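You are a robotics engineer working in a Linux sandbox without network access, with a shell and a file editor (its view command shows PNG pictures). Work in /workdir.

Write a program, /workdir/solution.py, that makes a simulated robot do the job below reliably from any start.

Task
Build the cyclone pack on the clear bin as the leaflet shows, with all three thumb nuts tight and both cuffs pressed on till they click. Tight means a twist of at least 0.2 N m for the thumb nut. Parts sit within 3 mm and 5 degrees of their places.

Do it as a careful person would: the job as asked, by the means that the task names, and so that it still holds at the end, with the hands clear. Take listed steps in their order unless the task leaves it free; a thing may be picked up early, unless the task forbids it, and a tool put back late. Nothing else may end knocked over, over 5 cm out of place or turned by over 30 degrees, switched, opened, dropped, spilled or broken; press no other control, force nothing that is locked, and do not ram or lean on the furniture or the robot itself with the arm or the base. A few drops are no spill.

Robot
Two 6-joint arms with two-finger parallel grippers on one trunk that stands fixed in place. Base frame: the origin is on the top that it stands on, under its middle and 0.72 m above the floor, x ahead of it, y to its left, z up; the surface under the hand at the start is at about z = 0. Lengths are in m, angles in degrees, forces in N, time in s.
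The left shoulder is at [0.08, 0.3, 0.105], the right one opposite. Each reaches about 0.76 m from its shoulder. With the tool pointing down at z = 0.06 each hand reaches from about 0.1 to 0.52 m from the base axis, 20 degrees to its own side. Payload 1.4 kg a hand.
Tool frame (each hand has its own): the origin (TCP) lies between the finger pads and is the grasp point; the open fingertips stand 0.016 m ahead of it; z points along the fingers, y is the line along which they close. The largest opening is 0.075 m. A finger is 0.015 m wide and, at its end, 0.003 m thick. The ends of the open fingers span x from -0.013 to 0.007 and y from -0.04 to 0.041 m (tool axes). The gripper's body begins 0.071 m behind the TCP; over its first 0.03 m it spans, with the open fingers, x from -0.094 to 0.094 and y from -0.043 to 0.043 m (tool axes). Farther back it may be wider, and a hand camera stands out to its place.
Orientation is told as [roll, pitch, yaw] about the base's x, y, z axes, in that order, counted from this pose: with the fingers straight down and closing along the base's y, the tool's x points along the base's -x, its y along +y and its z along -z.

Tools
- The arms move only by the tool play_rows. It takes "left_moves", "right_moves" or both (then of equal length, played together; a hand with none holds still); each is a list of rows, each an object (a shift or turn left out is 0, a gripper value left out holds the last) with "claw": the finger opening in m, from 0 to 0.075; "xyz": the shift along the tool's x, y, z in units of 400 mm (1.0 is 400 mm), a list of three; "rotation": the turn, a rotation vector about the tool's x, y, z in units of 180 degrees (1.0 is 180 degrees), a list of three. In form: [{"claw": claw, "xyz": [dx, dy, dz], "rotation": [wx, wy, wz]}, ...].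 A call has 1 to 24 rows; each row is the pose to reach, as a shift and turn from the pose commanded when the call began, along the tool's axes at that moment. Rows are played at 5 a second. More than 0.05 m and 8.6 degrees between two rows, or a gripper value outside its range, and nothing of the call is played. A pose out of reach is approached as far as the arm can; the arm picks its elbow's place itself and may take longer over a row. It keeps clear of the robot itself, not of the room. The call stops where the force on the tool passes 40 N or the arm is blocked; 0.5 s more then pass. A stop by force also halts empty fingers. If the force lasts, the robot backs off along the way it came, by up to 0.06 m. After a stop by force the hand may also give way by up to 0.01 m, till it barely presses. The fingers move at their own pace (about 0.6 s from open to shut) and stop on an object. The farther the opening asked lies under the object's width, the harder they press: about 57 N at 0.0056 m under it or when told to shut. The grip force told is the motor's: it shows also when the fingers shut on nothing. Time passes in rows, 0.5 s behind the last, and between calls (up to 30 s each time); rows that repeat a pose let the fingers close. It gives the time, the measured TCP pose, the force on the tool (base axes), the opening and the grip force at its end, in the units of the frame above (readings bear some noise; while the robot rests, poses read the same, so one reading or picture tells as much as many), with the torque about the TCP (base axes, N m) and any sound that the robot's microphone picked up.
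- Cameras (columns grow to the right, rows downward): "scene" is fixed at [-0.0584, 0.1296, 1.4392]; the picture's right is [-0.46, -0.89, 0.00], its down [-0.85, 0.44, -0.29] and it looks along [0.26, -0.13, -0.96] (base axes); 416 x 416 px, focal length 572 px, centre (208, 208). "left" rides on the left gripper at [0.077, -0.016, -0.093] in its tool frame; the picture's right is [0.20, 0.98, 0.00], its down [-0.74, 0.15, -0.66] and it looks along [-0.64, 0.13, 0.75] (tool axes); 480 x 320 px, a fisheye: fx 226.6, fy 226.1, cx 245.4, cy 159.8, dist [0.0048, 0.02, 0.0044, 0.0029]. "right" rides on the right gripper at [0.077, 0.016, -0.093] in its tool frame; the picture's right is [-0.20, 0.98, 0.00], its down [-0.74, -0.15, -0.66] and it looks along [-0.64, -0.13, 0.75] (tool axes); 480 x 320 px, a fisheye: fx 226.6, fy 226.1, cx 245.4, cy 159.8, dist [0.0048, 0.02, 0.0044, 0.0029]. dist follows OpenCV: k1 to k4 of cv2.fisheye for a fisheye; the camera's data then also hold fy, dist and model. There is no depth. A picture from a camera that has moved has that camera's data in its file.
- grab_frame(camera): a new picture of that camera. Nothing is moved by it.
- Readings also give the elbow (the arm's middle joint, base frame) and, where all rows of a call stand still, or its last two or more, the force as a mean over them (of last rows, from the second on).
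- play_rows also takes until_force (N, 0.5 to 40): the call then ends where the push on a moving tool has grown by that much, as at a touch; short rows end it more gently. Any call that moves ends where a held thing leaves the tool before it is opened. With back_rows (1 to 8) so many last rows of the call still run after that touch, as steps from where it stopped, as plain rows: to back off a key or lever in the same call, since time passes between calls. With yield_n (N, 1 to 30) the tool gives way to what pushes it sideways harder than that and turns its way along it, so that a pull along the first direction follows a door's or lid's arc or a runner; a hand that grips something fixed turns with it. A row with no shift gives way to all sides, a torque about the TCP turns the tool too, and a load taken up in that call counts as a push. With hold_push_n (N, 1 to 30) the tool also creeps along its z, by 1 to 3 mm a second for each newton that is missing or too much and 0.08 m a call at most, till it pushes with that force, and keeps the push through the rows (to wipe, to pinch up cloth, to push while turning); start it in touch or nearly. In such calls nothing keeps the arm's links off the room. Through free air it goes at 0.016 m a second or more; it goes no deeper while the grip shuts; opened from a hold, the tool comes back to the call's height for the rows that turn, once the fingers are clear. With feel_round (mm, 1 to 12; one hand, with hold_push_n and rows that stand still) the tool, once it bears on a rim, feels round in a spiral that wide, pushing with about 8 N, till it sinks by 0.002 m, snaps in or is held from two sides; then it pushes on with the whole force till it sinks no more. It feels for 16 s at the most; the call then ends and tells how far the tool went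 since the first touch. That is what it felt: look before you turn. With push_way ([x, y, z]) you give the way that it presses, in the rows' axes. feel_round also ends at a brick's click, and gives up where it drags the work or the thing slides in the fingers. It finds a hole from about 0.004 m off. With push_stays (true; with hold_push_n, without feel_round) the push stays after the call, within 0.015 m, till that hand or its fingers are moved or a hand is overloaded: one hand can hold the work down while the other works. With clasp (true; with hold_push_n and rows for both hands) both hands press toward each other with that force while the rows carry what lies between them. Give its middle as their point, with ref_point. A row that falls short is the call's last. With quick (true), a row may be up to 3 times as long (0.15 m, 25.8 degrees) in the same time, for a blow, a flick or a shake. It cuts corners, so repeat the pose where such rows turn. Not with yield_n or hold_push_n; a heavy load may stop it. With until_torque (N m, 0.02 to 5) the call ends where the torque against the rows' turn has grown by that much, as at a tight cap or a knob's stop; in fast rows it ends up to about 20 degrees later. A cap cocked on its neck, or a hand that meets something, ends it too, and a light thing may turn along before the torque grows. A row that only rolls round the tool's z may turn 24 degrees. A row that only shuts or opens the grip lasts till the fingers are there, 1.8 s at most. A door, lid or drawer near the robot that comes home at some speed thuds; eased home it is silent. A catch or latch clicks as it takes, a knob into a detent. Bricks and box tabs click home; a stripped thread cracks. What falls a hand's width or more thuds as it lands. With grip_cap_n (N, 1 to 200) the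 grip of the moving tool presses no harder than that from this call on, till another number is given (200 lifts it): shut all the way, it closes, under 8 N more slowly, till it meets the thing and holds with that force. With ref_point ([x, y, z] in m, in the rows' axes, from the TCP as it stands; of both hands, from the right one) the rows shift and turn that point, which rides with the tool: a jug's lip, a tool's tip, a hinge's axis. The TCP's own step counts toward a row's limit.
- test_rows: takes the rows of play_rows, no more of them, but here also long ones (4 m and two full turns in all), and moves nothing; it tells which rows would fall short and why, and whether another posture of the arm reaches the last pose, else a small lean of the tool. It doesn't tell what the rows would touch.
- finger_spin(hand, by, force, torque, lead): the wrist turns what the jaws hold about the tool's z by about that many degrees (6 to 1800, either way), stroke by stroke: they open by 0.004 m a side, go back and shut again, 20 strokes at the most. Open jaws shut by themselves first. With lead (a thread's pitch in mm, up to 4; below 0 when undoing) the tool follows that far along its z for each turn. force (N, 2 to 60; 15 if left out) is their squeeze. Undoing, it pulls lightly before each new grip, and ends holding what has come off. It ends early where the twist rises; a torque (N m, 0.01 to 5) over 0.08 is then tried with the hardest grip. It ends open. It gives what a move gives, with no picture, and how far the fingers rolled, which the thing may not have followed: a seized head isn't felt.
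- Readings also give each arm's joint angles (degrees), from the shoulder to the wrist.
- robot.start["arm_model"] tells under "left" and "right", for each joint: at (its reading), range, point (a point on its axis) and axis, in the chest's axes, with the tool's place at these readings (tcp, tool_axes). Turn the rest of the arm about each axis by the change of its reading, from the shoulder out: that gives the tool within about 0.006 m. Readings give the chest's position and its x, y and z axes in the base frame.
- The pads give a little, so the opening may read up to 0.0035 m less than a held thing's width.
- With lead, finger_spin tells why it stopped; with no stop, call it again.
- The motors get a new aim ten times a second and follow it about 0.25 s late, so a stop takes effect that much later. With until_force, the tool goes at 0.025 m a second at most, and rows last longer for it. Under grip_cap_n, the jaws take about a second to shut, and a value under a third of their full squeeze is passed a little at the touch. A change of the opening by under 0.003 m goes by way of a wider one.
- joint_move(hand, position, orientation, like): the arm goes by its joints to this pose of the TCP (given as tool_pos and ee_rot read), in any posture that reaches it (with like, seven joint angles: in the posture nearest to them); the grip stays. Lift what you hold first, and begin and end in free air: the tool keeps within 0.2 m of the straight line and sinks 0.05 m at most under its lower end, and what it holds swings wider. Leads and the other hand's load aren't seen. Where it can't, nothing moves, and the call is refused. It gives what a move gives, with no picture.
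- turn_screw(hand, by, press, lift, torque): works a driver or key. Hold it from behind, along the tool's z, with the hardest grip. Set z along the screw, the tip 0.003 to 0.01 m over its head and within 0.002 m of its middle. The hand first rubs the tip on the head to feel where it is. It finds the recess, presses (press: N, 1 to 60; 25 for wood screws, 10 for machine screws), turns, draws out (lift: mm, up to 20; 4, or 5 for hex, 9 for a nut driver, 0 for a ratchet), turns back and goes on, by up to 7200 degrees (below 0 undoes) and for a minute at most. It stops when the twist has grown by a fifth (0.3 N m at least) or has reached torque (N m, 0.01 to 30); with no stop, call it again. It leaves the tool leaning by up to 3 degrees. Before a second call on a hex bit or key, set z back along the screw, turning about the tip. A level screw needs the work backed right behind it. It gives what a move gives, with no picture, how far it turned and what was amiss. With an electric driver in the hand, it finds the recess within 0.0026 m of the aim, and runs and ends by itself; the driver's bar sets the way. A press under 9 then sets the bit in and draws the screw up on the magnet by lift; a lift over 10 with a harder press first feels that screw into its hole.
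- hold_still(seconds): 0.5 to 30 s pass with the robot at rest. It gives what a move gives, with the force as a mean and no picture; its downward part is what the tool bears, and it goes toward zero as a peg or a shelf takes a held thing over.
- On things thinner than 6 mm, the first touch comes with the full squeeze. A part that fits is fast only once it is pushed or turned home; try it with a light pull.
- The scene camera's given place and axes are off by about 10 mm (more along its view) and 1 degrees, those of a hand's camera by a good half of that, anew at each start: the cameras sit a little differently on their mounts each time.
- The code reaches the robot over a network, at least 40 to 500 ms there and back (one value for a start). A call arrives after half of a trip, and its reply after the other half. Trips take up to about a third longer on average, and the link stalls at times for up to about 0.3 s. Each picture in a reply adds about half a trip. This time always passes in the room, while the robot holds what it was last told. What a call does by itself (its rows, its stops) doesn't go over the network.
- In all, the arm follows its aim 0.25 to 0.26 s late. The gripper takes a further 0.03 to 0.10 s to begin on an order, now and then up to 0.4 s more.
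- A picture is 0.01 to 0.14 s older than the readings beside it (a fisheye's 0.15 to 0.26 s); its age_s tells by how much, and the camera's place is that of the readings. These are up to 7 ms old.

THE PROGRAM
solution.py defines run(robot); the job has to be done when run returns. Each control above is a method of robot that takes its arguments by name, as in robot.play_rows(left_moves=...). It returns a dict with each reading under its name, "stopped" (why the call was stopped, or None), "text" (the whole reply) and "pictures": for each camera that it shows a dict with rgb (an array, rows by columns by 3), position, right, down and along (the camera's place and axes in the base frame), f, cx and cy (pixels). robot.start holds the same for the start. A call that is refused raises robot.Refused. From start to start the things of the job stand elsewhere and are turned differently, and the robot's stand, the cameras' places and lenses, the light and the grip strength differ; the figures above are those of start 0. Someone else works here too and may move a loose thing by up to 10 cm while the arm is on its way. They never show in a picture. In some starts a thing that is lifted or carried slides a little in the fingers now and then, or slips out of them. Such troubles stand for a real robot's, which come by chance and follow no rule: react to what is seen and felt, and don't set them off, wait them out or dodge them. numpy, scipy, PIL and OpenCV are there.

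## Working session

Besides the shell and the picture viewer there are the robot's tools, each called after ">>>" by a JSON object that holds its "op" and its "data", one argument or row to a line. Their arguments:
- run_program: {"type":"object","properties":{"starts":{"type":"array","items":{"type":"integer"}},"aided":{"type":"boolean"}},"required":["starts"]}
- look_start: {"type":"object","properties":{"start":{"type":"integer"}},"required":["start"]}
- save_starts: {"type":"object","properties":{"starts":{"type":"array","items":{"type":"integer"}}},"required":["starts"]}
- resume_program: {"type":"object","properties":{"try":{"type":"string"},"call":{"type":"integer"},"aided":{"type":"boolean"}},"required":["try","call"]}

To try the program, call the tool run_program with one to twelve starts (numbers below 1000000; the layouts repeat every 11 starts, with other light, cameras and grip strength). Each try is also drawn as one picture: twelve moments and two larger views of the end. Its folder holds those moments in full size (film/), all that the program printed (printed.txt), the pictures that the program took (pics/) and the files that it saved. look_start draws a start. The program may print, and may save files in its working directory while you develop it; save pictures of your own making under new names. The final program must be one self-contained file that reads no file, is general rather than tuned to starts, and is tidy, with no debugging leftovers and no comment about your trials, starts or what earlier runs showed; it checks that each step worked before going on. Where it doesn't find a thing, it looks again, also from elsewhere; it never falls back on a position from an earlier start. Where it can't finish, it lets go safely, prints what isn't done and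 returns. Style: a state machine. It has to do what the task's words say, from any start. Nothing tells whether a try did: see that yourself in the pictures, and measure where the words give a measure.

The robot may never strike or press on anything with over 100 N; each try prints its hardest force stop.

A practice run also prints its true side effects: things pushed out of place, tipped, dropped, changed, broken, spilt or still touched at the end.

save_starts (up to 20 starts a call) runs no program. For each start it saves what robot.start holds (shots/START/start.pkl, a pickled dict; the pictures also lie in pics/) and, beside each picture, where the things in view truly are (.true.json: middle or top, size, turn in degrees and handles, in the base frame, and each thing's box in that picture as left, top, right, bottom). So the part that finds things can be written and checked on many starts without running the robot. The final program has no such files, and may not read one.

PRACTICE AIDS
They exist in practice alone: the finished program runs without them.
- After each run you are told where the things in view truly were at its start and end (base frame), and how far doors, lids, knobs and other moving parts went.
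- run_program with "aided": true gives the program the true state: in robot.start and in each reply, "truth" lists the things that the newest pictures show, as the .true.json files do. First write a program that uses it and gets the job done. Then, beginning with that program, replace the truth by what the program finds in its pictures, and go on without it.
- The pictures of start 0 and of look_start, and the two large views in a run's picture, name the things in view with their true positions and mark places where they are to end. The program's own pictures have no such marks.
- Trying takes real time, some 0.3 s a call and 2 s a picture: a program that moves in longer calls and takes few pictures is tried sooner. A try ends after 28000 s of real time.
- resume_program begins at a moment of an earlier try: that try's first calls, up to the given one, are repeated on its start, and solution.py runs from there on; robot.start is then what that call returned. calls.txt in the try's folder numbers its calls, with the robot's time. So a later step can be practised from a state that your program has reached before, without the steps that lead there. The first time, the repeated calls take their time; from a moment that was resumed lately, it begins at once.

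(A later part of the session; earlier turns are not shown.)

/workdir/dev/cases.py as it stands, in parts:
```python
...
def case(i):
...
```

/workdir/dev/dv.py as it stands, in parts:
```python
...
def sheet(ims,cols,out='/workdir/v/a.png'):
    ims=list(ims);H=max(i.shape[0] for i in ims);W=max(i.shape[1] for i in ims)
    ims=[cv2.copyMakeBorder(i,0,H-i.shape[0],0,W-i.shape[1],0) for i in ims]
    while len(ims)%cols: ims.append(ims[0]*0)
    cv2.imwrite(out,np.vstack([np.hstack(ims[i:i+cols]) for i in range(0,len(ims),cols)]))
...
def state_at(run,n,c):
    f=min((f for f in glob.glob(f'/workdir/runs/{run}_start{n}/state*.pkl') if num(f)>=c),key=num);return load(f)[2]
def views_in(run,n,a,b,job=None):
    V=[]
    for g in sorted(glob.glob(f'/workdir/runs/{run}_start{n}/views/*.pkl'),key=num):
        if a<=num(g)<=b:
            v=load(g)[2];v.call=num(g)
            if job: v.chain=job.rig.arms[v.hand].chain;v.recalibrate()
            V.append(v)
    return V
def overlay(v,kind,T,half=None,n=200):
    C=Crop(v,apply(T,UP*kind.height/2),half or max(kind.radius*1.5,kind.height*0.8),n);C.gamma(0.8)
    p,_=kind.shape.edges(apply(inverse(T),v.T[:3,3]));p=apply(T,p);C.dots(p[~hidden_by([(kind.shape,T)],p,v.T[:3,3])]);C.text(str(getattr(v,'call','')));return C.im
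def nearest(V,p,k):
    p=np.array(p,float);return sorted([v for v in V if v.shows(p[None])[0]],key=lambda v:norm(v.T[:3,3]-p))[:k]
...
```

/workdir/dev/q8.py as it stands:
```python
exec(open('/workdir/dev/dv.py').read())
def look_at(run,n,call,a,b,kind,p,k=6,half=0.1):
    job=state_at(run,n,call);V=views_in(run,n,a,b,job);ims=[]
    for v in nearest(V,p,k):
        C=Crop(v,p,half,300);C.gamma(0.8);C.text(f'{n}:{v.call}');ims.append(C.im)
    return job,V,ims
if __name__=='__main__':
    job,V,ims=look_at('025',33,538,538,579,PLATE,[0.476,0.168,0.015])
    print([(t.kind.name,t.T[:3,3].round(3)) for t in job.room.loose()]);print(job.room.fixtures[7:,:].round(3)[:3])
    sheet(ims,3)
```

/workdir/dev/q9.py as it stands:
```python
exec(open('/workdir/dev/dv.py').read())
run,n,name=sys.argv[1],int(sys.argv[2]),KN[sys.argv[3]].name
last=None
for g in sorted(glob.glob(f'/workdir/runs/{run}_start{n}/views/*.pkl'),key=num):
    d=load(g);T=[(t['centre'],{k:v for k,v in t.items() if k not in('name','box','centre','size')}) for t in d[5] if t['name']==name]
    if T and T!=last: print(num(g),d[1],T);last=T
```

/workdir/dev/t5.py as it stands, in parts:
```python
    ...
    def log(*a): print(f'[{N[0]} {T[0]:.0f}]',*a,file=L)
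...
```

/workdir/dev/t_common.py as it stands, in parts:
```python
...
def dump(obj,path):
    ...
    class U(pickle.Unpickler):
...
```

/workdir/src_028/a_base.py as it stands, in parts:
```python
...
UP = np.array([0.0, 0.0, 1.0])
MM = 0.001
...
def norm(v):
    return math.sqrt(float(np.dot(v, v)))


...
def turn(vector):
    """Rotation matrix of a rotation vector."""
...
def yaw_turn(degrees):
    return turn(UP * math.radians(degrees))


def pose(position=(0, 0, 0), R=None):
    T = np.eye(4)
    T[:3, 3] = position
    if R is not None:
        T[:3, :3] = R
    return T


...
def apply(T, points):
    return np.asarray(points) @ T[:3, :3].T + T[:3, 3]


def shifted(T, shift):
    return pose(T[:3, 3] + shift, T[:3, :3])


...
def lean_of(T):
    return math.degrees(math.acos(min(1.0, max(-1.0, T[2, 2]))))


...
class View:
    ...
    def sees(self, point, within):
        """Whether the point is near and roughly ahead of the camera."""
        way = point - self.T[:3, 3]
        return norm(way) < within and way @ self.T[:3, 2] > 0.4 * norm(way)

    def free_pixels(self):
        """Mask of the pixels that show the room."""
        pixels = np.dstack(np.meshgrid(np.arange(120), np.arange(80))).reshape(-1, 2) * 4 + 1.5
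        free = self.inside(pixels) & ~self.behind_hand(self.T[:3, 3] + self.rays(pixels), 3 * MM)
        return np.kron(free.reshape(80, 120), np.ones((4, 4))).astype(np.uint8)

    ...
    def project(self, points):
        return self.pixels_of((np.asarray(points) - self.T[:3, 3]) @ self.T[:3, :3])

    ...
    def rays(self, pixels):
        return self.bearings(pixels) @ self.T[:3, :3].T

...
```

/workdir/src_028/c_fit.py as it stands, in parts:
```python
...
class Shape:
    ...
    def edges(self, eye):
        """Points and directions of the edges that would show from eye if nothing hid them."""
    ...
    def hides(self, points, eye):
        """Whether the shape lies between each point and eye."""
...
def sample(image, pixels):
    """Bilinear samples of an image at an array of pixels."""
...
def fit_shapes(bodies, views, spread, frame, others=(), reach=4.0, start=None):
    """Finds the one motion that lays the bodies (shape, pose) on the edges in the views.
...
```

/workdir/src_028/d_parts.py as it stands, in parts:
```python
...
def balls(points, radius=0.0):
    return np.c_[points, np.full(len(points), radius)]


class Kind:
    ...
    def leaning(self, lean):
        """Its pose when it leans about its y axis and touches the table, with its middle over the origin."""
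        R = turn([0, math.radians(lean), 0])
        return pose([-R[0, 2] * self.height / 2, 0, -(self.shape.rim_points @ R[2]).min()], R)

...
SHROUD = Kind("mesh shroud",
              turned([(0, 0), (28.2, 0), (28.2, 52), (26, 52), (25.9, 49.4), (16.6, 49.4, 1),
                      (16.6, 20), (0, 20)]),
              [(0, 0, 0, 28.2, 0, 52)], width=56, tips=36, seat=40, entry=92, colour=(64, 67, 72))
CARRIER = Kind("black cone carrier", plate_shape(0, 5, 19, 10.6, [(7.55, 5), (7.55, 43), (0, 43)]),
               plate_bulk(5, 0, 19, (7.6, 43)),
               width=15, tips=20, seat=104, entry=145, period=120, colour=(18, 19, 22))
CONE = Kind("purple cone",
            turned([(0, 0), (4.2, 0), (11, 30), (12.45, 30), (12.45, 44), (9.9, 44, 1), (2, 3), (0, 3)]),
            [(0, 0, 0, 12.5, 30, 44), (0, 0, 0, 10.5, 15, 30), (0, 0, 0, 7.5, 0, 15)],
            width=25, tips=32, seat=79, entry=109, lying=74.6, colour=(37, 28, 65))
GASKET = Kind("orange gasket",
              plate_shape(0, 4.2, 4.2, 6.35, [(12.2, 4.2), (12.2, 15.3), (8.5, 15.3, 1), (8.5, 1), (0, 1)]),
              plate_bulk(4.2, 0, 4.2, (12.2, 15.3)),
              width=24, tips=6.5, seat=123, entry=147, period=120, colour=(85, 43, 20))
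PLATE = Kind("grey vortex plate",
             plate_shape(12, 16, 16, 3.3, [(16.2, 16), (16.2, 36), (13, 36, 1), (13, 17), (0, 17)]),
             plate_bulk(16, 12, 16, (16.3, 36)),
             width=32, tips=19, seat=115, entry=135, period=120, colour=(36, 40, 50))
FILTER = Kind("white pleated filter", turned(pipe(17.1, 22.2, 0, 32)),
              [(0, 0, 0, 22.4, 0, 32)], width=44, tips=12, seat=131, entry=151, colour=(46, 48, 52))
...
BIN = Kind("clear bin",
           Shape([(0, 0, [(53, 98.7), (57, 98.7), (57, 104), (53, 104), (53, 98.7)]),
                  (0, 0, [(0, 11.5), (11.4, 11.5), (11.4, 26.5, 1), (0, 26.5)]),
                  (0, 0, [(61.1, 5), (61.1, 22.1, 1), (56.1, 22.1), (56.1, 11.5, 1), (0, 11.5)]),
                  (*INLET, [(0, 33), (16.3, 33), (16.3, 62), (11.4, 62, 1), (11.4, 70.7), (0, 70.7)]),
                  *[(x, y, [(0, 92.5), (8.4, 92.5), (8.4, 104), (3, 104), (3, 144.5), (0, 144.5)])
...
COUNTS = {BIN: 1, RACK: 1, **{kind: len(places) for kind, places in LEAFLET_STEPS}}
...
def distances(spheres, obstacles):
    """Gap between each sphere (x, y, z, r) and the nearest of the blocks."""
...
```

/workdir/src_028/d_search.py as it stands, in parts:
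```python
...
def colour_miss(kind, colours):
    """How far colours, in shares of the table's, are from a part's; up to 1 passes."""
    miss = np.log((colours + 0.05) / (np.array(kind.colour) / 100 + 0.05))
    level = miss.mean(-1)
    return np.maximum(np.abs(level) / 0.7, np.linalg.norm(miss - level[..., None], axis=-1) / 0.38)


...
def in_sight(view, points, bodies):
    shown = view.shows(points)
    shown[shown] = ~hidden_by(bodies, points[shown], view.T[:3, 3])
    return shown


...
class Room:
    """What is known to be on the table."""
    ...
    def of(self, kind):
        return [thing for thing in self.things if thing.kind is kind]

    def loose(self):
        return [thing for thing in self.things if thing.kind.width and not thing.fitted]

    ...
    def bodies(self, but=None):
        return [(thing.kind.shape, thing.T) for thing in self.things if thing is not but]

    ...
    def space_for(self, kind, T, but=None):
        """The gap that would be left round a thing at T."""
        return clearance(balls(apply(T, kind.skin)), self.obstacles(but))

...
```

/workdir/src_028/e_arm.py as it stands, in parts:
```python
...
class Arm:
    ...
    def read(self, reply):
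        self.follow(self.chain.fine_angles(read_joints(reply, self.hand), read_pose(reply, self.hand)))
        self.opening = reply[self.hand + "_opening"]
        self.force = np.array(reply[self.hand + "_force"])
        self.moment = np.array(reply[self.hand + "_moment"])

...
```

```bash
cd /workdir; grep -n -A14 "== carry grey" runs/028_start49/log.txt | cut -c1-220 | head -40; grep -n -B14 "did not get hold" runs/028_start54/log.txt | cut -c1-220; python3 dev/q9.py 028 49 plate | cut -c1-200
```

```text
329:[529 899] == carry grey vortex plate cpu 202 MB 234
330-[531 900]    held grey vortex plate q 0.57 203 [ 0.3  0.1 -0.   0.1 -0.1  0.3] o 0.0309
331-[533 907]    text: ['stopped in row 10 (right hand): the held thing left the tool; the commanded pose is now the measured one']
332-[533 907] == dropped grey vortex plate cpu 206 MB 234
333-[534 908] PRINT Setback: the grey vortex plate slipped out of the fingers.
334-[534 908] == search grey vortex plate cpu 206 MB 234
335-[561 953]    stock 6 missing ['grey vortex plate', 'white pleated filter'] fallen []
336-[561 953] == search grey vortex plate cpu 241 MB 234
337-[586 1016]    stock 6 missing ['grey vortex plate', 'white pleated filter'] fallen []
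338-[586 1016] == search grey vortex plate cpu 274 MB 234
339-[643 1138]    stock 12 missing ['grey vortex plate', 'white pleated filter'] fallen []
340-[643 1138] == search grey vortex plate cpu 305 MB 234
341-[698 1249]    stock 12 missing ['grey vortex plate', 'white pleated filter'] fallen []
342-[698 1249] == choose grey vortex plate cpu 337 MB 234
343-[698 1249] PRINT Setback: the grey vortex plate is not to be seen.
255-[430 816]    lowered -0.5 [ 0.5  1.   0.   0.9 -0.9  0. ] F[ 0.  -0.7 -0.8] M[ 0.01  0.01 -0.02] o0.0241
256-[430 816] == release purple cone cpu 158 MB 224
257-[431 817]    grip 0.032 F[0.5 0.6 1.1] M[-0.03  0.04 -0.04] o0.0319
258-[432 820] == verify purple cone cpu 158 MB 224
259-[434 821]    fit pack_shift cone q 0.45 450 [-0.5  0.9  0.6 -0.1  0.1 -0. ]
260-[434 821]    sighting [-0.2 -0.   0.6 -0.1 -0.5 -0. ] 0.64
261-[434 821] == tick_off purple cone cpu 159 MB 224
262-[434 821] PRINT Done: purple cone.
263-[434 821] == choose purple cone cpu 159 MB 224
264-[439 865]    approach True 290 left tilt 38 goal [ 160. -160.    0.] 0 cost 2.95 room [11.1 39.6] aside [0. 0. 0.] at [ 120.7 -215.4    0. ]
265-[439 865] == pick purple cone cpu 191 MB 224
266-[441 866]    fit pick/fit cone q 0.67 88 [-0.3 -0.6  0.5  0.   0.   0. ]
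267-[443 870]    text: ["left hand out of reach, approached as far as the arm can: row 2 (row 2: the arm would meet the robot's body; short by 0.003 m and 0.0 degrees)"]
268-[444 872]    grip 0.041 F[-0.7 -0.5 -0.1] M[0.03 0.   0.04] o0.0411
269:[445 873] PRINT Setback: the fingers did not get hold of the purple cone.
2 survey [([0.382, -0.235, 0.018], {'yaw': -94.0, 'tilt': 0, 'foot_top_z': [0.0, 0.036]})]
531 carry [([0.39, -0.235, 0.055], {'yaw': -94.0, 'tilt': 0, 'foot_top_z': [0.037, 0.074]})]
539 search [([0.401, -0.162, 0.029], {'yaw': -76.0, 'tilt': 17, 'foot_top_z': [-0.01, 0.068]})]
```

```bash
cd /workdir; cat > /tmp/v.py <<'EOF'
exec(open('/workdir/dev/q8.py').read().split("if __name__")[0])
job,V,ims=look_at('028',49,561,535,590,PLATE,[0.401,-0.162,0.029],10,0.1)
print(len(V),[(t.kind.name,t.T[:3,3].round(3)) for t in job.room.loose()])
sheet(ims,5)
EOF
python3 /tmp/v.py
```

```text
12 [('purple filter lid', array([ 0.597, -0.241,  0.   ])), ('blue foam sleeve', array([ 0.212, -0.053,  0.   ])), ('yellow outlet cuff', array([ 0.263, -0.296,  0.   ])), ('thumb nut', array([ 0.518, -0.049,  0.   ])), ('thumb nut', array([0.435, 0.114, 0.   ])), ('thumb nut', array([ 0.331, -0.117,  0.   ]))]
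```

View /workdir/v/a.png

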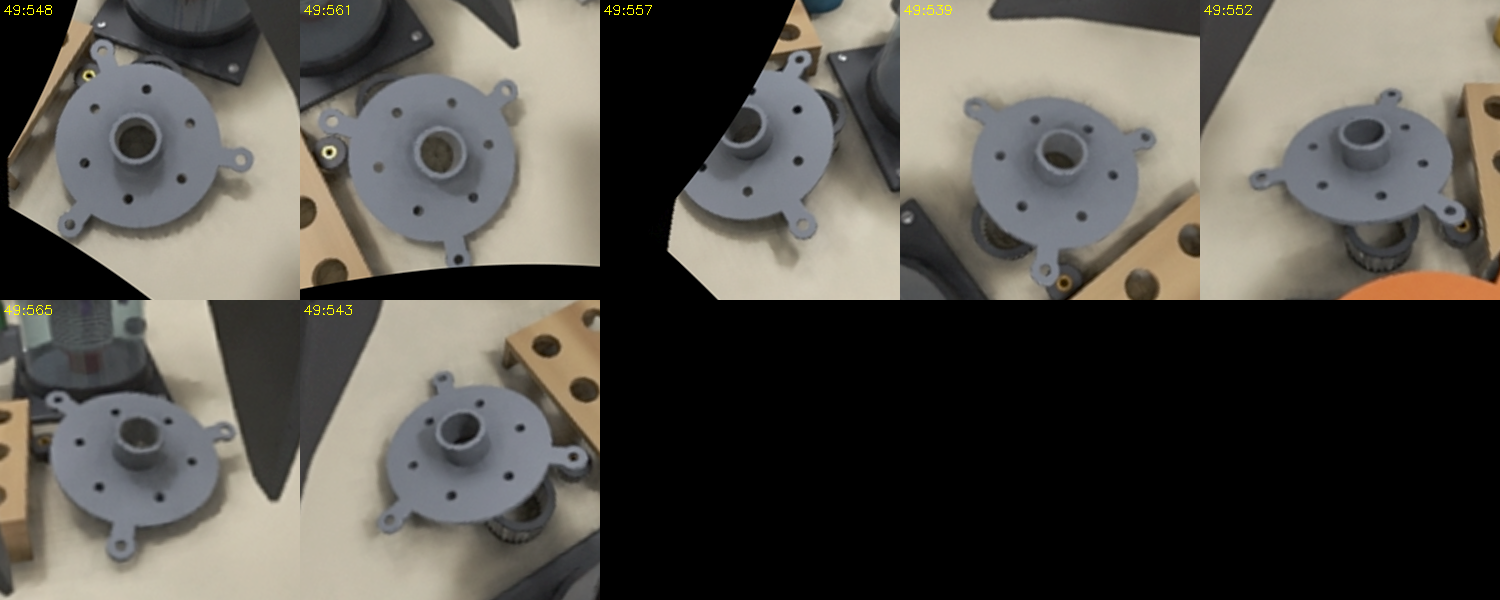

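```bash
cd /workdir; cat dev/r10.py | cut -c1-240; for c in "025 26 carrier" "025 28 gasket" "025 29 filter" "025 33 plate" "025 27 shroud"; do echo "-- $c"; python3 dev/q9.py $c | tail -1 | cut -c1-200; done; echo; python3 dev/q9.py 025 32 cone | tail -3 | cut -c1-700;  python3 dev/q9.py 025 23 nut | tail -2 | cut -c1-400; for n in 23 27 32; do echo == $n; grep -E "stock|SLIP" runs/025_start$n/log.txt | cut -c1-150 | tail -22 | head -14; done
```

```text
exec(open('/workdir/dev/dv.py').read());exec(open('/workdir/dev/cases.py').read())
log=[]
def adopt(self,kind,guesses,views):
    fits=[self.fit(kind,T,views) for T in guesses]
    log.append((kind,[(T,q or 0) for T,q in fits if self.could_hold(kind,T,3*MM)]))
Room.adopt=adopt
allf={}
for i in map(int,sys.argv[1:]):
    job,R,V,kind,xy,lean=case(i);log.clear();t=time.process_time()
    for th in R.things: th.kind=next(k for k in COUNTS if k.name==th.kind.name)
    R.take_stock(V,True);t=time.process_time()-t
    fits=[f for k,f in log if k is kind][0];rows=[]
    for T,q in sorted(fits,key=lambda f:-f[1]):
        l=lean_of(T);dz=(T[2,3]-kind.leaning(l)[2,3])*1e3;d=norm(apply(T,UP*kind.height/2)[:2]-xy)*1e3
        key=(round(l),d<25,round(yaw_of(T)/90) if 8<l<172 and d<25 else 0)
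        if key not in[r[0] for r in rows]: rows.append((key,f'{"*" if d<25 else " "}{l:.0f} q{q:.2f} z{dz:+.1f} {T[:2,3].round(3)}'))
    print(f'{i:2d}',kind.name[-6:],f'{lean:3d}',f'{t:.0f}s',' |'.join(r[1] for r in rows[:4]),flush=True)
-- 025 26 carrier
251 search [([0.395, -0.025, 0.126], {'yaw': -97.0, 'tilt': 0, 'foot_top_z': [0.104, 0.147]})]
-- 025 28 gasket
434 verify [([0.404, -0.04, 0.128], {'yaw': -25.0, 'tilt': 36, 'foot_top_z': [0.067, 0.188]})]
-- 025 29 filter
551 search [([0.383, 0.006, 0.157], {'yaw': 87.0, 'tilt': 42, 'foot_top_z': [0.124, 0.189]})]
-- 025 33 plate
877 search [([0.487, 0.168, 0.018], {'yaw': 27.0, 'tilt': 180, 'foot_top_z': [0.0, 0.036]})]
-- 025 27 shroud
179 search [([0.516, -0.078, 0.027], {'yaw': -117.0, 'tilt': 91, 'foot_top_z': [-0.012, 0.067]})]

1251 search [([0.402, -0.018, 0.101], {'yaw': 52.0, 'tilt': 0, 'foot_top_z': [0.079, 0.123]}), ([0.403, 0.021, 0.101], {'yaw': -123.0, 'tilt': 0, 'foot_top_z': [0.079, 0.123]}), ([0.336, 0.02, 0.101], {'yaw': 37.0, 'tilt': 0, 'foot_top_z': [0.079, 0.123]}), ([0.337, -0.018, 0.101], {'yaw': 152.0, 'tilt': 0, 'foot_top_z': [0.079, 0.123]}), ([0.37, -0.037, 0.101], {'yaw': 41.0, 'tilt': 0, 'foot_top_z': [0.079, 0.123]}), ([0.372, 0.032, 0.119], {'yaw': 162.0, 'tilt': 76, 'foot_top_z': [0.097, 0.14]})]
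1258 search [([0.402, -0.018, 0.101], {'yaw': 52.0, 'tilt': 0, 'foot_top_z': [0.079, 0.123]}), ([0.403, 0.021, 0.101], {'yaw': -123.0, 'tilt': 0, 'foot_top_z': [0.079, 0.123]}), ([0.336, 0.02, 0.101], {'yaw': 37.0, 'tilt': 0, 'foot_top_z': [0.079, 0.123]}), ([0.337, -0.018, 0.101], {'yaw': 152.0, 'tilt': 0, 'foot_top_z': [0.079, 0.123]}), ([0.372, 0.032, 0.119], {'yaw': 162.0, 'tilt': 76, 'foot_top_z': [0.097, 0.14]})]
1261 search [([0.402, -0.018, 0.101], {'yaw': 52.0, 'tilt': 0, 'foot_top_z': [0.079, 0.123]}), ([0.403, 0.021, 0.101], {'yaw': -123.0, 'tilt': 0, 'foot_top_z': [0.079, 0.123]}), ([0.336, 0.02, 0.101], {'yaw': 37.0, 'tilt': 0, 'foot_top_z': [0.079, 0.123]}), ([0.337, -0.018, 0.101], {'yaw': 152.0, 'tilt': 0, 'foot_top_z': [0.079, 0.123]}), ([0.37, -0.037, 0.101], {'yaw': 41.0, 'tilt': 0, 'foot_top_z': [0.079, 0.123]}), ([0.372, 0.032, 0.119], {'yaw': 162.0, 'tilt': 76, 'foot_top_z': [0.097, 0.14]})]
840 tighten [([0.335, -0.061, 0.144], {'yaw': -57.0, 'tilt': 0, 'foot_top_z': [0.136, 0.151]}), ([0.279, -0.023, 0.008], {'yaw': -13.0, 'tilt': 180, 'foot_top_z': [0.0, 0.015]})]
855 search [([0.335, -0.061, 0.144], {'yaw': -72.0, 'tilt': 0, 'foot_top_z': [0.136, 0.151]}), ([0.279, -0.023, 0.008], {'yaw': -13.0, 'tilt': 180, 'foot_top_z': [0.0, 0.015]})]
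== 23
[82 154]    stock 38 missing [] fallen []
[240 462] #### SLIP
[569 1063] #### SLIP
[602 1128]    stock 6 missing [] fallen []
[870 1818]    stock 6 missing [] fallen []
[888 1866]    stock 6 missing [] fallen []
[906 1911]    stock 6 missing [] fallen [('thumb nut', array([268.1, -19.7,   7.4]), 180)]
== 27
[82 162]    stock 38 missing ['thumb nut'] fallen []
[82 162]    stock 38 missing [] fallen []
[170 379] #### SLIP
[195 429]    stock 6 missing ['thumb nut'] fallen [('mesh shroud', array([517.9, -71.9,  26.8]), 90), ('purple cone', array([ 499.8, -108.8,    9.1]),
[215 494]    stock 6 missing [] fallen [('mesh shroud', array([517.9, -71.9,  26.8]), 90), ('purple cone', array([ 499.8, -108.8,    9.1]), 75)]
[258 600]    stock 6 missing [] fallen [('purple cone', array([ 499.8, -108.8,    9.1]), 75), ('mesh shroud', array([518. , -71.9,  26.3]), 90)]
[278 654]    stock 6 missing [] fallen [('purple cone', array([ 499.8, -108.8,    9.1]), 75), ('mesh shroud', array([518. , -72. ,  26.6]), 90)]
== 32
[82 131]    stock 38 missing [] fallen []
[208 362] #### SLIP
[242 412]    stock 6 missing ['purple cone'] fallen []
[262 454]    stock 6 missing ['purple cone'] fallen []
[303 532]    stock 12 missing ['purple cone'] fallen []
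[343 602]    stock 12 missing ['purple cone'] fallen []
[885 1451]    stock 6 missing ['purple cone'] fallen []
[906 1507]    stock 6 missing ['purple cone'] fallen []
[952 1599]    stock 12 missing ['purple cone'] fallen []
[996 1689]    stock 12 missing ['purple cone'] fallen []
[1099 1874]    stock 12 missing ['purple cone'] fallen []
[1139 1966]    stock 12 missing ['purple cone'] fallen []
[1183 2055]    stock 12 missing ['purple cone'] fallen []
[1224 2151]    stock 12 missing ['purple cone'] fallen []
```

```bash
cd /workdir; cat > dev/a1.py <<'EOF'
exec(open('/workdir/dev/dv.py').read());exec(open('/workdir/dev/cases.py').read())
# run, start, first call, last call, kind, middle, lean
ASKEW=[('025',26,223,243,CARRIER,(.39,-.025,.126),0),('025',26,244,264,CARRIER,(.39,-.025,.126),0),('025',28,435,455,GASKET,(.404,-.04,.128),36),('025',28,456,475,GASKET,(.404,-.04,.128),36),
('025',29,520,538,FILTER,(.383,.006,.157),42),('025',29,539,557,FILTER,(.383,.006,.157),42),('025',33,539,558,PLATE,(.36,0,.16),24),('025',33,559,579,PLATE,(.36,0,.16),24),
('025',32,864,885,CONE,(.372,.032,.119),76),('025',32,886,952,CONE,(.372,.032,.119),76),('028',49,535,561,PLATE,(.401,-.162,.029),17),('028',49,562,586,PLATE,(.401,-.162,.029),17),
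('025',32,222,262,CONE,(.372,.032,.119),76),('025',27,175,195,SHROUD,(.516,-.078,.027),91)]
def acase(i):
    if i>=100:
        job,R,V,kind,xy,lean=case(i-100);p=np.r_[xy,kind.leaning(lean)[2,3]+kind.leaning(lean)[2,2]*kind.height/2]
    else:
        run,n,a,b,kind,p,lean=ASKEW[i];job=state_at(run,n,b);V=views_in(run,n,a,b,job);R=job.room;p=np.array(p)
        R.things=[t for t in R.things if not(t.kind is kind and not t.fitted and norm(t.middle()-p)<0.02)]
    for th in R.things: th.kind=next(k for k in COUNTS if k.name==th.kind.name)
    return job,R,V,kind,p,lean
EOF
cat > dev/a2.py <<'EOF'
exec(open('/workdir/dev/a1.py').read())
def perches(self):
    """Points just above the table and above what stands on it, where a thing could be."""
    points = np.array([(x, y, 0.012) for x in np.arange(0.01, 0.73, 0.015) for y in np.arange(-0.39, 0.39, 0.015)])
    points = points[distances(balls(points), self.fixtures) > 5 * MM]
    obstacles = self.obstacles()
    for z in np.arange(0.012, 0.2, 0.01):
        near=np.linalg.norm(points[:,:2]-self.of(BIN)[0].T[:2,3],axis=1)<0.14 if z>0.05 else np.ones(len(points),bool)
        k=np.flatnonzero(near)
        taken = distances(balls(np.c_[points[k,:2], np.full(len(k),z)]), obstacles) < 5 * MM
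        points[k[taken], 2] = z + 0.01
    return points
Room.perches=perches
def askew(self,kind,views,rng):
    maps=[]
    for view in views:
        like=np.exp(-colour_miss(kind,view.rgb/np.float32(view.chain.white))**2).astype(np.float32)
        mask=view.free_pixels().astype(np.float32)
        maps.append(cv2.GaussianBlur(np.dstack([np.log(like+0.15)*mask,mask]).astype(np.float32),(0,0),1.5))
    obstacles=self.obstacles()
    def votes(points):
        total=sum(sample(m,v.project(points)) for v,m in zip(views,maps))
        return np.exp((total[...,0]+1.5*math.log(0.3))/(total[...,1]+1.5))
    P=self.perches();P=np.vstack([P+UP*z+rng.normal(0,0.004,P.shape) for z in (-0.004,0.008,0.02)])
    w=votes(P)**8;N=600
    middles=P[rng.choice(len(P),N,p=w/w.sum())]
    skin=kind.skin[rng.permutation(len(kind.skin))[:60]]-UP*kind.height/2
    R=Rotation.from_euler('zyz',rng.uniform(0,1,(N,3))*[360,40 if kind.period else 130,360],degrees=True).as_matrix()
    def score(m,R):
        X=m[:,None]+skin@R.transpose(0,2,1);few=X[:,:12].reshape(-1,3)
        deep=np.clip(-np.minimum(distances(balls(few),obstacles),few[:,2])/(4*MM),0,1).reshape(len(m),-1).mean(1)
        return votes(X).mean(1)-deep
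    s=score(middles,R)
    for k,size in enumerate(np.geomspace(0.35,0.06,30)):
        m2=middles+rng.normal(0,0.7*size*kind.radius,(N,3))*rng.uniform(0,1,(N,1));R2=Rotation.from_rotvec(rng.normal(0,size,(N,3))).as_matrix()@R
        s2=score(m2,R2);b=s2>s;middles[b],R[b],s[b]=m2[b],R2[b],s2[b]
        if k%5==4:
            o=np.argsort(-s)[:int(N*0.7)];middles,R,s=middles[o],R[o],s[o];N=len(s)
    out=[]
    for m,r,q in zip(middles,R,s):
        T=pose(m-r[:,2]*kind.height/2,r)
        if all(norm(apply(T,UP*kind.height/2)-apply(U,UP*kind.height/2))>0.3*kind.radius or T[:3,2]@U[:3,2]<0.95 for U,_ in out): out.append((T,q))
    return out
def fit6(R,kind,T,views,reach,most=5):
    middle,others=apply(T,UP*kind.height/2),R.bodies()
    views=[view for view in views if view.sees(middle,0.5) and in_sight(view,middle[None],others)[0]]
    views=sorted(views,key=lambda view:norm(view.T[:3,3]-middle))[:most]
    f=fit_shapes([(kind.shape,T)],views,[reach*MM]*3+[0.2,0.2,0.2*bool(kind.period)],pose(middle,T[:3,:3]),others,reach)
    return f.T@T,f.quality*(f.count>=len(kind.shape.edges(np.array([0.2,0,0.3]))[0])),f.count
if __name__=='__main__':
  ims=[]
  for i in map(int,sys.argv[1:]):
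    job,R,V,kind,p,lean=acase(i);t=time.process_time();G=askew(R,kind,V,np.random.default_rng(0));t1=time.process_time()
    def d(T): return f'd{norm(apply(T,UP*kind.height/2)-p)*1e3:.0f} l{lean_of(T):.0f}'
    print(i,kind.name[-7:],lean,len(V),'views',len(G),f'{t1-t:.0f}s',' | '.join(f'{d(T)} {s:.2f}' for T,s in G[:5]))
    starts=[T@pose(R=yaw_turn(y)) for T,_ in G[:4 if kind.period else 20] for y in range(0,kind.period or 1,20)]
    for reach,keep in((9,6),(6,3),(4,3)):
        F=sorted([fit6(R,kind,T,V,reach) for T in starts],key=lambda f:-f[1]);starts=[f[0] for f in F[:keep]]
    print('     ',f'{time.process_time()-t1:.0f}s',' | '.join(f'{d(T)} q{q:.2f} n{n} sp{R.space_for(kind,T)*1e3:.0f}' for T,q,n in F[:3]),flush=True)
    ims+=[overlay(v,kind,F[0][0]) for v in (nearest(V,apply(F[0][0],UP*kind.height/2),2)*2)[:2]]
  sheet(ims,8)
EOF
python3 dev/a2.py 0 1 2 3 4 5 6 7 8 9 10 11 12 13
```

```text
0 carrier 0 6 views 44 2s d45 l85 0.66 | d41 l59 0.65 | d70 l60 0.65 | d49 l108 0.65 | d41 l74 0.64
      6s d43 l83 q0.11 n921 sp-2 | d44 l89 q0.11 n873 sp-1 | d71 l61 q0.10 n729 sp-5
1 carrier 0 6 views 40 1s d63 l56 0.68 | d101 l115 0.68 | d71 l64 0.67 | d89 l84 0.67 | d33 l90 0.67
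      3s d67 l54 q0.11 n677 sp-6 | d73 l82 q0.11 n768 sp-5 | d76 l62 q0.10 n619 sp-8
2  gasket 36 6 views 4 1s d8 l43 0.62 | d17 l42 0.60 | d30 l49 0.58 | d7 l65 0.57
      5s d11 l36 q0.44 n1134 sp1 | d11 l36 q0.34 n1120 sp2 | d11 l36 q0.25 n1159 sp1
3  gasket 36 6 views 10 1s d8 l59 0.49 | d14 l126 0.49 | d19 l64 0.48 | d33 l54 0.47 | d30 l66 0.47
      4s d32 l52 q0.18 n361 sp-1 | d32 l56 q0.17 n384 sp1 | d28 l56 q0.16 n370 sp-0
4  filter 42 6 views 63 2s d139 l92 0.65 | d139 l64 0.65 | d146 l95 0.64 | d142 l67 0.64 | d145 l81 0.63
      2s d137 l69 q0.18 n202 sp-4 | d143 l58 q0.16 n276 sp-2 | d138 l72 q0.16 n235 sp-3
5  filter 42 6 views 66 1s d153 l50 0.65 | d149 l17 0.65 | d149 l137 0.64 | d139 l43 0.64 | d145 l15 0.64
      1s d143 l140 q0.15 n160 sp-4 | d147 l33 q0.00 n146 sp4 | d127 l65 q0.00 n127 sp-4
6 x plate 24 6 views 31 2s d103 l120 0.67 | d110 l64 0.66 | d149 l77 0.66 | d53 l50 0.66 | d140 l33 0.65
      4s d141 l79 q0.09 n864 sp-12 | d143 l82 q0.09 n909 sp-12 | d149 l81 q0.08 n881 sp-12
7 x plate 24 6 views 36 2s d104 l65 0.60 | d83 l77 0.60 | d59 l55 0.60 | d128 l50 0.60 | d117 l119 0.59
      2s d64 l50 q0.00 n0 sp-5 | d65 l52 q0.00 n0 sp-7 | d64 l54 q0.00 n0 sp-4
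8 le cone 76 6 views 53 1s d341 l79 0.72 | d344 l125 0.72 | d342 l72 0.72 | d338 l67 0.72 | d342 l70 0.71
      1s d356 l115 q0.32 n126 sp-9 | d311 l42 q0.24 n151 sp11 | d329 l91 q0.22 n167 sp1
9 le cone 76 18 views 55 2s d345 l130 0.75 | d345 l46 0.74 | d344 l146 0.74 | d344 l53 0.74 | d345 l71 0.74
      3s d348 l126 q0.23 n202 sp-12 | d345 l129 q0.20 n225 sp-12 | d340 l154 q0.20 n274 sp-2
10 x plate 17 6 views 21 2s d25 l76 0.62 | d56 l70 0.62 | d19 l8 0.61 | d26 l21 0.61 | d37 l38 0.61
      6s d55 l71 q0.10 n1252 sp-4 | d56 l71 q0.10 n1155 sp10 | d55 l71 q0.09 n1280 sp8
11 x plate 17 6 views 22 2s d123 l58 0.63 | d114 l36 0.61 | d105 l63 0.60 | d122 l21 0.59 | d140 l40 0.59
      4s d120 l31 q0.12 n532 sp-5 | d124 l7 q0.10 n700 sp-14 | d95 l63 q0.10 n485 sp-12
12 le cone 76 13 views 48 2s d350 l64 0.81 | d354 l47 0.81 | d351 l54 0.81 | d351 l110 0.81 | d343 l81 0.81
      3s d347 l107 q0.35 n181 sp-16 | d351 l103 q0.32 n190 sp-18 | d301 l117 q0.26 n283 sp7
13  shroud 91 6 views 68 2s d72 l92 0.77 | d68 l101 0.76 | d76 l91 0.76 | d52 l81 0.76 | d59 l81 0.76
      4s d6 l89 q0.39 n757 sp5 | d15 l50 q0.21 n810 sp-2 | d15 l56 q0.18 n814 sp4
```

```bash
cd /workdir; cat > dev/a3.py <<'EOF'
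exec(open('/workdir/dev/a2.py').read().split("if __name__")[0])
CELL=3*MM
E=lambda k,d:float(os.environ.get(k,d))
def edge_field(view,kind):
    slopes=view.slopes().astype(np.float32)/20;a,b=slopes[...,:3],slopes[...,3:]
    like=np.exp(-colour_miss(kind,view.rgb/np.float32(view.chain.white))**2).astype(np.float32)
    mask=view.free_pixels()
    weight=cv2.dilate(like,np.ones((5,5),np.uint8))*mask/((a*a+b*b).sum(2)+E('S0',8)**2)
    field=cv2.GaussianBlur(np.dstack([(a*a-b*b).sum(2)*weight,(2*a*b).sum(2)*weight]),(0,0),E('SG',1.5))
    return np.dstack([field,np.hypot(field[...,0],field[...,1]),mask]).astype(np.float32)
def edge_cloud(R,kind,views):
    fields=[edge_field(v,kind) for v in views];obstacles=R.obstacles()
    layer=np.array([(x,y,0) for x in np.arange(0,0.72,CELL) for y in np.arange(-0.39,0.39,CELL)])
    near=np.linalg.norm(layer-R.of(BIN)[0].T[:3,3],axis=1)<0.14;cloud=[]
    for z in np.arange(CELL,0.22,CELL):
        points=(layer if z<0.08 else layer[near])+UP*z
        total=sum(sample(f,v.project(points)) for v,f in zip(views,fields))
        strength=total[:,2]/(total[:,3]+1);k=np.argsort(-strength)[:int(E('NL',1500))];k=k[(strength[k]>0.15)&(total[k,3]>2.5)]
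        points,seen=points[k],total[k,3]
        if not len(k): continue
        tensor=np.zeros((len(k),3,3))
        for v,f in zip(views,fields):
            pixels=v.project(points);c,s,w,_=sample(f,pixels).T;angle=np.arctan2(s,c)/2
            n=np.cross(v.rays(pixels),v.rays(pixels+np.c_[-np.sin(angle),np.cos(angle)]));n*=(np.sqrt(w)/(np.linalg.norm(n,axis=1)+1e-12))[:,None]
            tensor+=n[:,:,None]*n[:,None]
        val,vec=np.linalg.eigh(tensor);strength=(val.sum(1)-E('KL',8)*val[:,0])/(seen+1)
        keep=(strength>0.12)&(distances(balls(points),obstacles)>1.5*MM)
        cloud.append(np.c_[points,vec[:,:,0],strength][keep])
    return np.vstack(cloud)
def hough(R,kind,cloud):
    out=[];step=16 if not kind.period else 8
    cells=np.round(cloud[:,:3]/CELL).astype(int)+100;code=np.array([1<<20,1<<10,1]);keys=cells@code
    for lean in range(0,50 if kind.period else 181,step):
        for yaw in np.arange(0,360,step/max(0.02,math.sin(math.radians(lean)))):
            T=pose(R=yaw_turn(yaw)@turn([0,math.radians(lean),0]));eye=T[2,:3]*0.3+UP*kind.height/2
            P,W=kind.shape.edges(eye);k=~kind.shape.hides(P,eye)&(np.abs((P*W)[:,:2].sum(1))<(0.5*MM if kind.period else 1))
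            P,W=apply(T,P[k]),apply(T,W[k]);offs,first=np.unique(np.round(P/CELL).astype(int)@code,return_index=True)
            al=(cloud[:,3:6]@W[first].T)**2;i,j=np.nonzero(al>0.7)
            u,inv=np.unique(keys[i]-offs[j],return_inverse=True);votes=np.bincount(inv,cloud[i,6]*np.minimum(1,(al[i,j]-0.7)/0.2))/(len(offs)+10)
            for b in np.argsort(-votes)[:6]: out.append((shifted(T,(u[b]//code%1024-100)*CELL),votes[b]))
    out.sort(key=lambda o:-o[1]);G=[]
    for T,q in out[:600]:
        if all(norm(apply(T,UP*kind.height/2)-apply(U,UP*kind.height/2))>0.008 or T[:3,2]@U[:3,2]<0.93 for U,_ in G) and R.space_for(kind,T)>-7*MM: G.append((T,q))
        if len(G)>=16: break
    return G
if __name__=='__main__':
  ims=[]
  for i in map(int,sys.argv[1:]):
    job,R,V,kind,p,lean=acase(i);t=time.process_time();C=edge_cloud(R,kind,V);t0=time.process_time();G=hough(R,kind,C);t1=time.process_time()
    def d(T): return f'd{norm(apply(T,UP*kind.height/2)-p)*1e3:.0f} l{lean_of(T):.0f}'
    print(i,kind.name[-7:],lean,len(V),'views',len(C),(np.linalg.norm(C[:,:3]-p,axis=1)<kind.radius*1.4).sum(),f'{t0-t:.0f}+{t1-t0:.0f}s',' | '.join(f'{d(T)} {s:.2f}' for T,s in G[:4]),end=' => ')
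    starts=[T@pose(R=yaw_turn(y)) for T,_ in G[:3 if kind.period else 16] for y in range(0,kind.period or 1,15)]
    if not starts: print();continue
    for reach,keep in((6,5),(4,3),(3,3)):
        F=sorted([fit6(R,kind,T,V,reach) for T in starts],key=lambda f:-f[1]);starts=[f[0] for f in F[:keep]]
    print(f'{time.process_time()-t1:.0f}s',' | '.join(f'{d(T)} q{q:.2f} n{n} sp{R.space_for(kind,T)*1e3:.0f}' for T,q,n in F[:2]),flush=True)
    ims+=[overlay(v,kind,F[0][0]) for v in (nearest(V,apply(F[0][0],UP*kind.height/2),2)*2)[:2]]
  sheet(ims,8,os.environ.get('OUT','/workdir/v/a.png'))
EOF
python3 dev/a3.py 0 1 2 3 4 5 6 > /tmp/o1 & OUT=/workdir/v/b.png python3 dev/a3.py 7 8 9 10 11 12 13 > /tmp/o2; wait; cat /tmp/o1 /tmp/o2
```

```text
0 carrier 0 6 views 45672 26849 4+36s d13 l8 0.08 | d20 l0 0.07 | d14 l8 0.05 | d13 l16 0.05 => 5s d13 l0 q0.46 n1472 sp-0 | d13 l0 q0.46 n1473 sp-0
1 carrier 0 6 views 49995 34965 4+44s d12 l0 0.08 | d18 l0 0.08 | d119 l24 0.07 | d100 l24 0.07 => 4s d11 l0 q0.50 n708 sp-0 | d11 l0 q0.50 n707 sp-0
2  gasket 36 6 views 37782 28336 4+20s d11 l40 0.26 | d11 l48 0.14 | d11 l16 0.10 | d16 l40 0.10 => 6s d11 l36 q0.44 n1126 sp0 | d11 l36 q0.34 n1123 sp2
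3  gasket 36 6 views 20233 14526 3+10s d10 l40 0.11 | d14 l16 0.08 | d39 l48 0.08 | d14 l48 0.07 => 4s d10 l36 q0.39 n611 sp-1 | d10 l36 q0.34 n633 sp2
4  filter 42 6 views 37551 714 4+24s d271 l96 0.09 | d408 l48 0.09 | d204 l112 0.09 | d156 l96 0.09 => 2s d169 l97 q0.27 n266 sp-12 | d313 l58 q0.27 n226 sp2
5  filter 42 6 views 26771 233 4+18s d76 l96 0.10 | d78 l80 0.09 | d81 l80 0.09 | d313 l48 0.08 => 2s d323 l64 q0.21 n339 sp-5 | d304 l131 q0.18 n339 sp15
6 x plate 24 6 views 46912 18396 4+29s d26 l8 0.17 | d20 l32 0.09 | d277 l48 0.09 | d392 l32 0.08 => 2s d27 l9 q0.47 n868 sp-4 | d26 l9 q0.37 n675 sp-6
7 x plate 24 6 views 22626 8368 4+14s d277 l48 0.06 | d69 l48 0.05 | d271 l48 0.05 | d91 l48 0.04 => 3s d279 l40 q0.09 n688 sp-2 | d279 l40 q0.09 n676 sp-2
8 le cone 76 6 views 55263 712 4+22s d367 l0 0.29 | d311 l128 0.22 | d307 l128 0.21 | d353 l96 0.21 => 1s d367 l0 q0.62 n127 sp-7 | d368 l87 q0.30 n123 sp-7
9 le cone 76 18 views 43503 766 10+16s d66 l0 0.35 | d367 l0 0.35 | d69 l176 0.22 | d74 l176 0.21 => 2s d366 l2 q0.73 n117 sp-5 | d366 l1 q0.73 n169 sp-6
10 x plate 17 6 views 38245 9330 4+24s d9 l16 0.29 | d17 l32 0.15 | d12 l8 0.13 | d17 l24 0.12 => 6s d10 l17 q0.41 n1390 sp-1 | d10 l17 q0.32 n1459 sp10
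11 x plate 17 6 views 44264 2752 4+34s d530 l32 0.08 | d520 l24 0.08 | d538 l16 0.08 | d521 l24 0.08 => 0s d530 l32 q0.00 n0 sp25 | d530 l32 q0.00 n0 sp30
12 le cone 76 13 views 43937 395 8+17s d342 l112 0.21 | d363 l96 0.20 | d330 l128 0.19 | d435 l128 0.19 => 1s d352 l95 q0.28 n294 sp-11 | d342 l111 q0.26 n283 sp-9
13  shroud 91 6 views 58189 810 4+47s d191 l160 0.13 | d153 l160 0.10 | d234 l96 0.10 | d164 l160 0.10 => 2s d209 l157 q0.21 n305 sp-6 | d206 l137 q0.19 n342 sp-5
```

```bash
cd /workdir; cat > dev/a4.py <<'EOF'
exec(open('/workdir/dev/a3.py').read().split("if __name__=='__main__':\n  ims")[0])
TT={};ims=[]
for i in (1,2,4,6,9,10,13):
    job,R,V,kind,p,lean=acase(i);run,n,a,b=ASKEW[i][:4];V=views_in(run,n,a-22*(i==1),b+22*(i!=1),job)
    off=R.of(BIN)[0].T[:3,3]-[0.37,0,0]
    if kind.period:
        G=hough(R,kind,edge_cloud(R,kind,V[:6] if i!=1 else V[-6:]));starts=[G[0][0]@pose(R=yaw_turn(y)) for y in range(0,120,15)]
    else:
        starts=[pose(p+off)@pose(R=yaw_turn(y)@turn([0,math.radians(lean),0]))@pose(-UP*kind.height/2) for y in range(0,360,15)]
    for reach,keep in((8,5),(4,3),(3,3)):
        F=sorted([fit6(R,kind,T,V,reach,8) for T in starts],key=lambda f:-f[1]);starts=[f[0] for f in F[:keep]]
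    T=F[0][0];TT[run,n]=T;print(i,off.round(3),apply(T,UP*kind.height/2).round(3),round(lean_of(T)),F[0][1:],R.space_for(kind,T))
    ims+=[overlay(v,kind,T) for v in nearest(V,apply(T,UP*kind.height/2),4)]
pickle.dump(TT,open('dev/askew.pkl','wb'));sheet(ims,8)
EOF
python3 dev/a4.py
```

```text
1 [-0.005  0.     0.   ] [ 0.379 -0.019  0.126] 0 (0.33796354470864715, 2537) -0.00011759892526962135
2 [ 0.006 -0.002  0.   ] [ 0.403 -0.05   0.125] 36 (0.38311764757442796, 1533) -0.000605868866902943
4 [ 0.001 -0.003  0.   ] [0.384 0.001 0.157] 41 (0.4393843415740156, 208) -0.007927614726770511
6 [-0.001 -0.003  0.   ] [0.38  0.015 0.151] 9 (0.3374801399281839, 1302) -0.003763705683082973
9 [-0.002 -0.002  0.   ] [0.37 0.03 0.12] 75 (0.44108832768258316, 412) -0.002190291543303538
10 [0.    0.004 0.   ] [ 0.391 -0.16   0.029] 17 (0.4578041734375667, 2089) 0.009708296820908024
13 [0.    0.004 0.   ] [ 0.518 -0.072  0.027] 91 (0.4589721300192949, 765) 0.0033920242250866945
```

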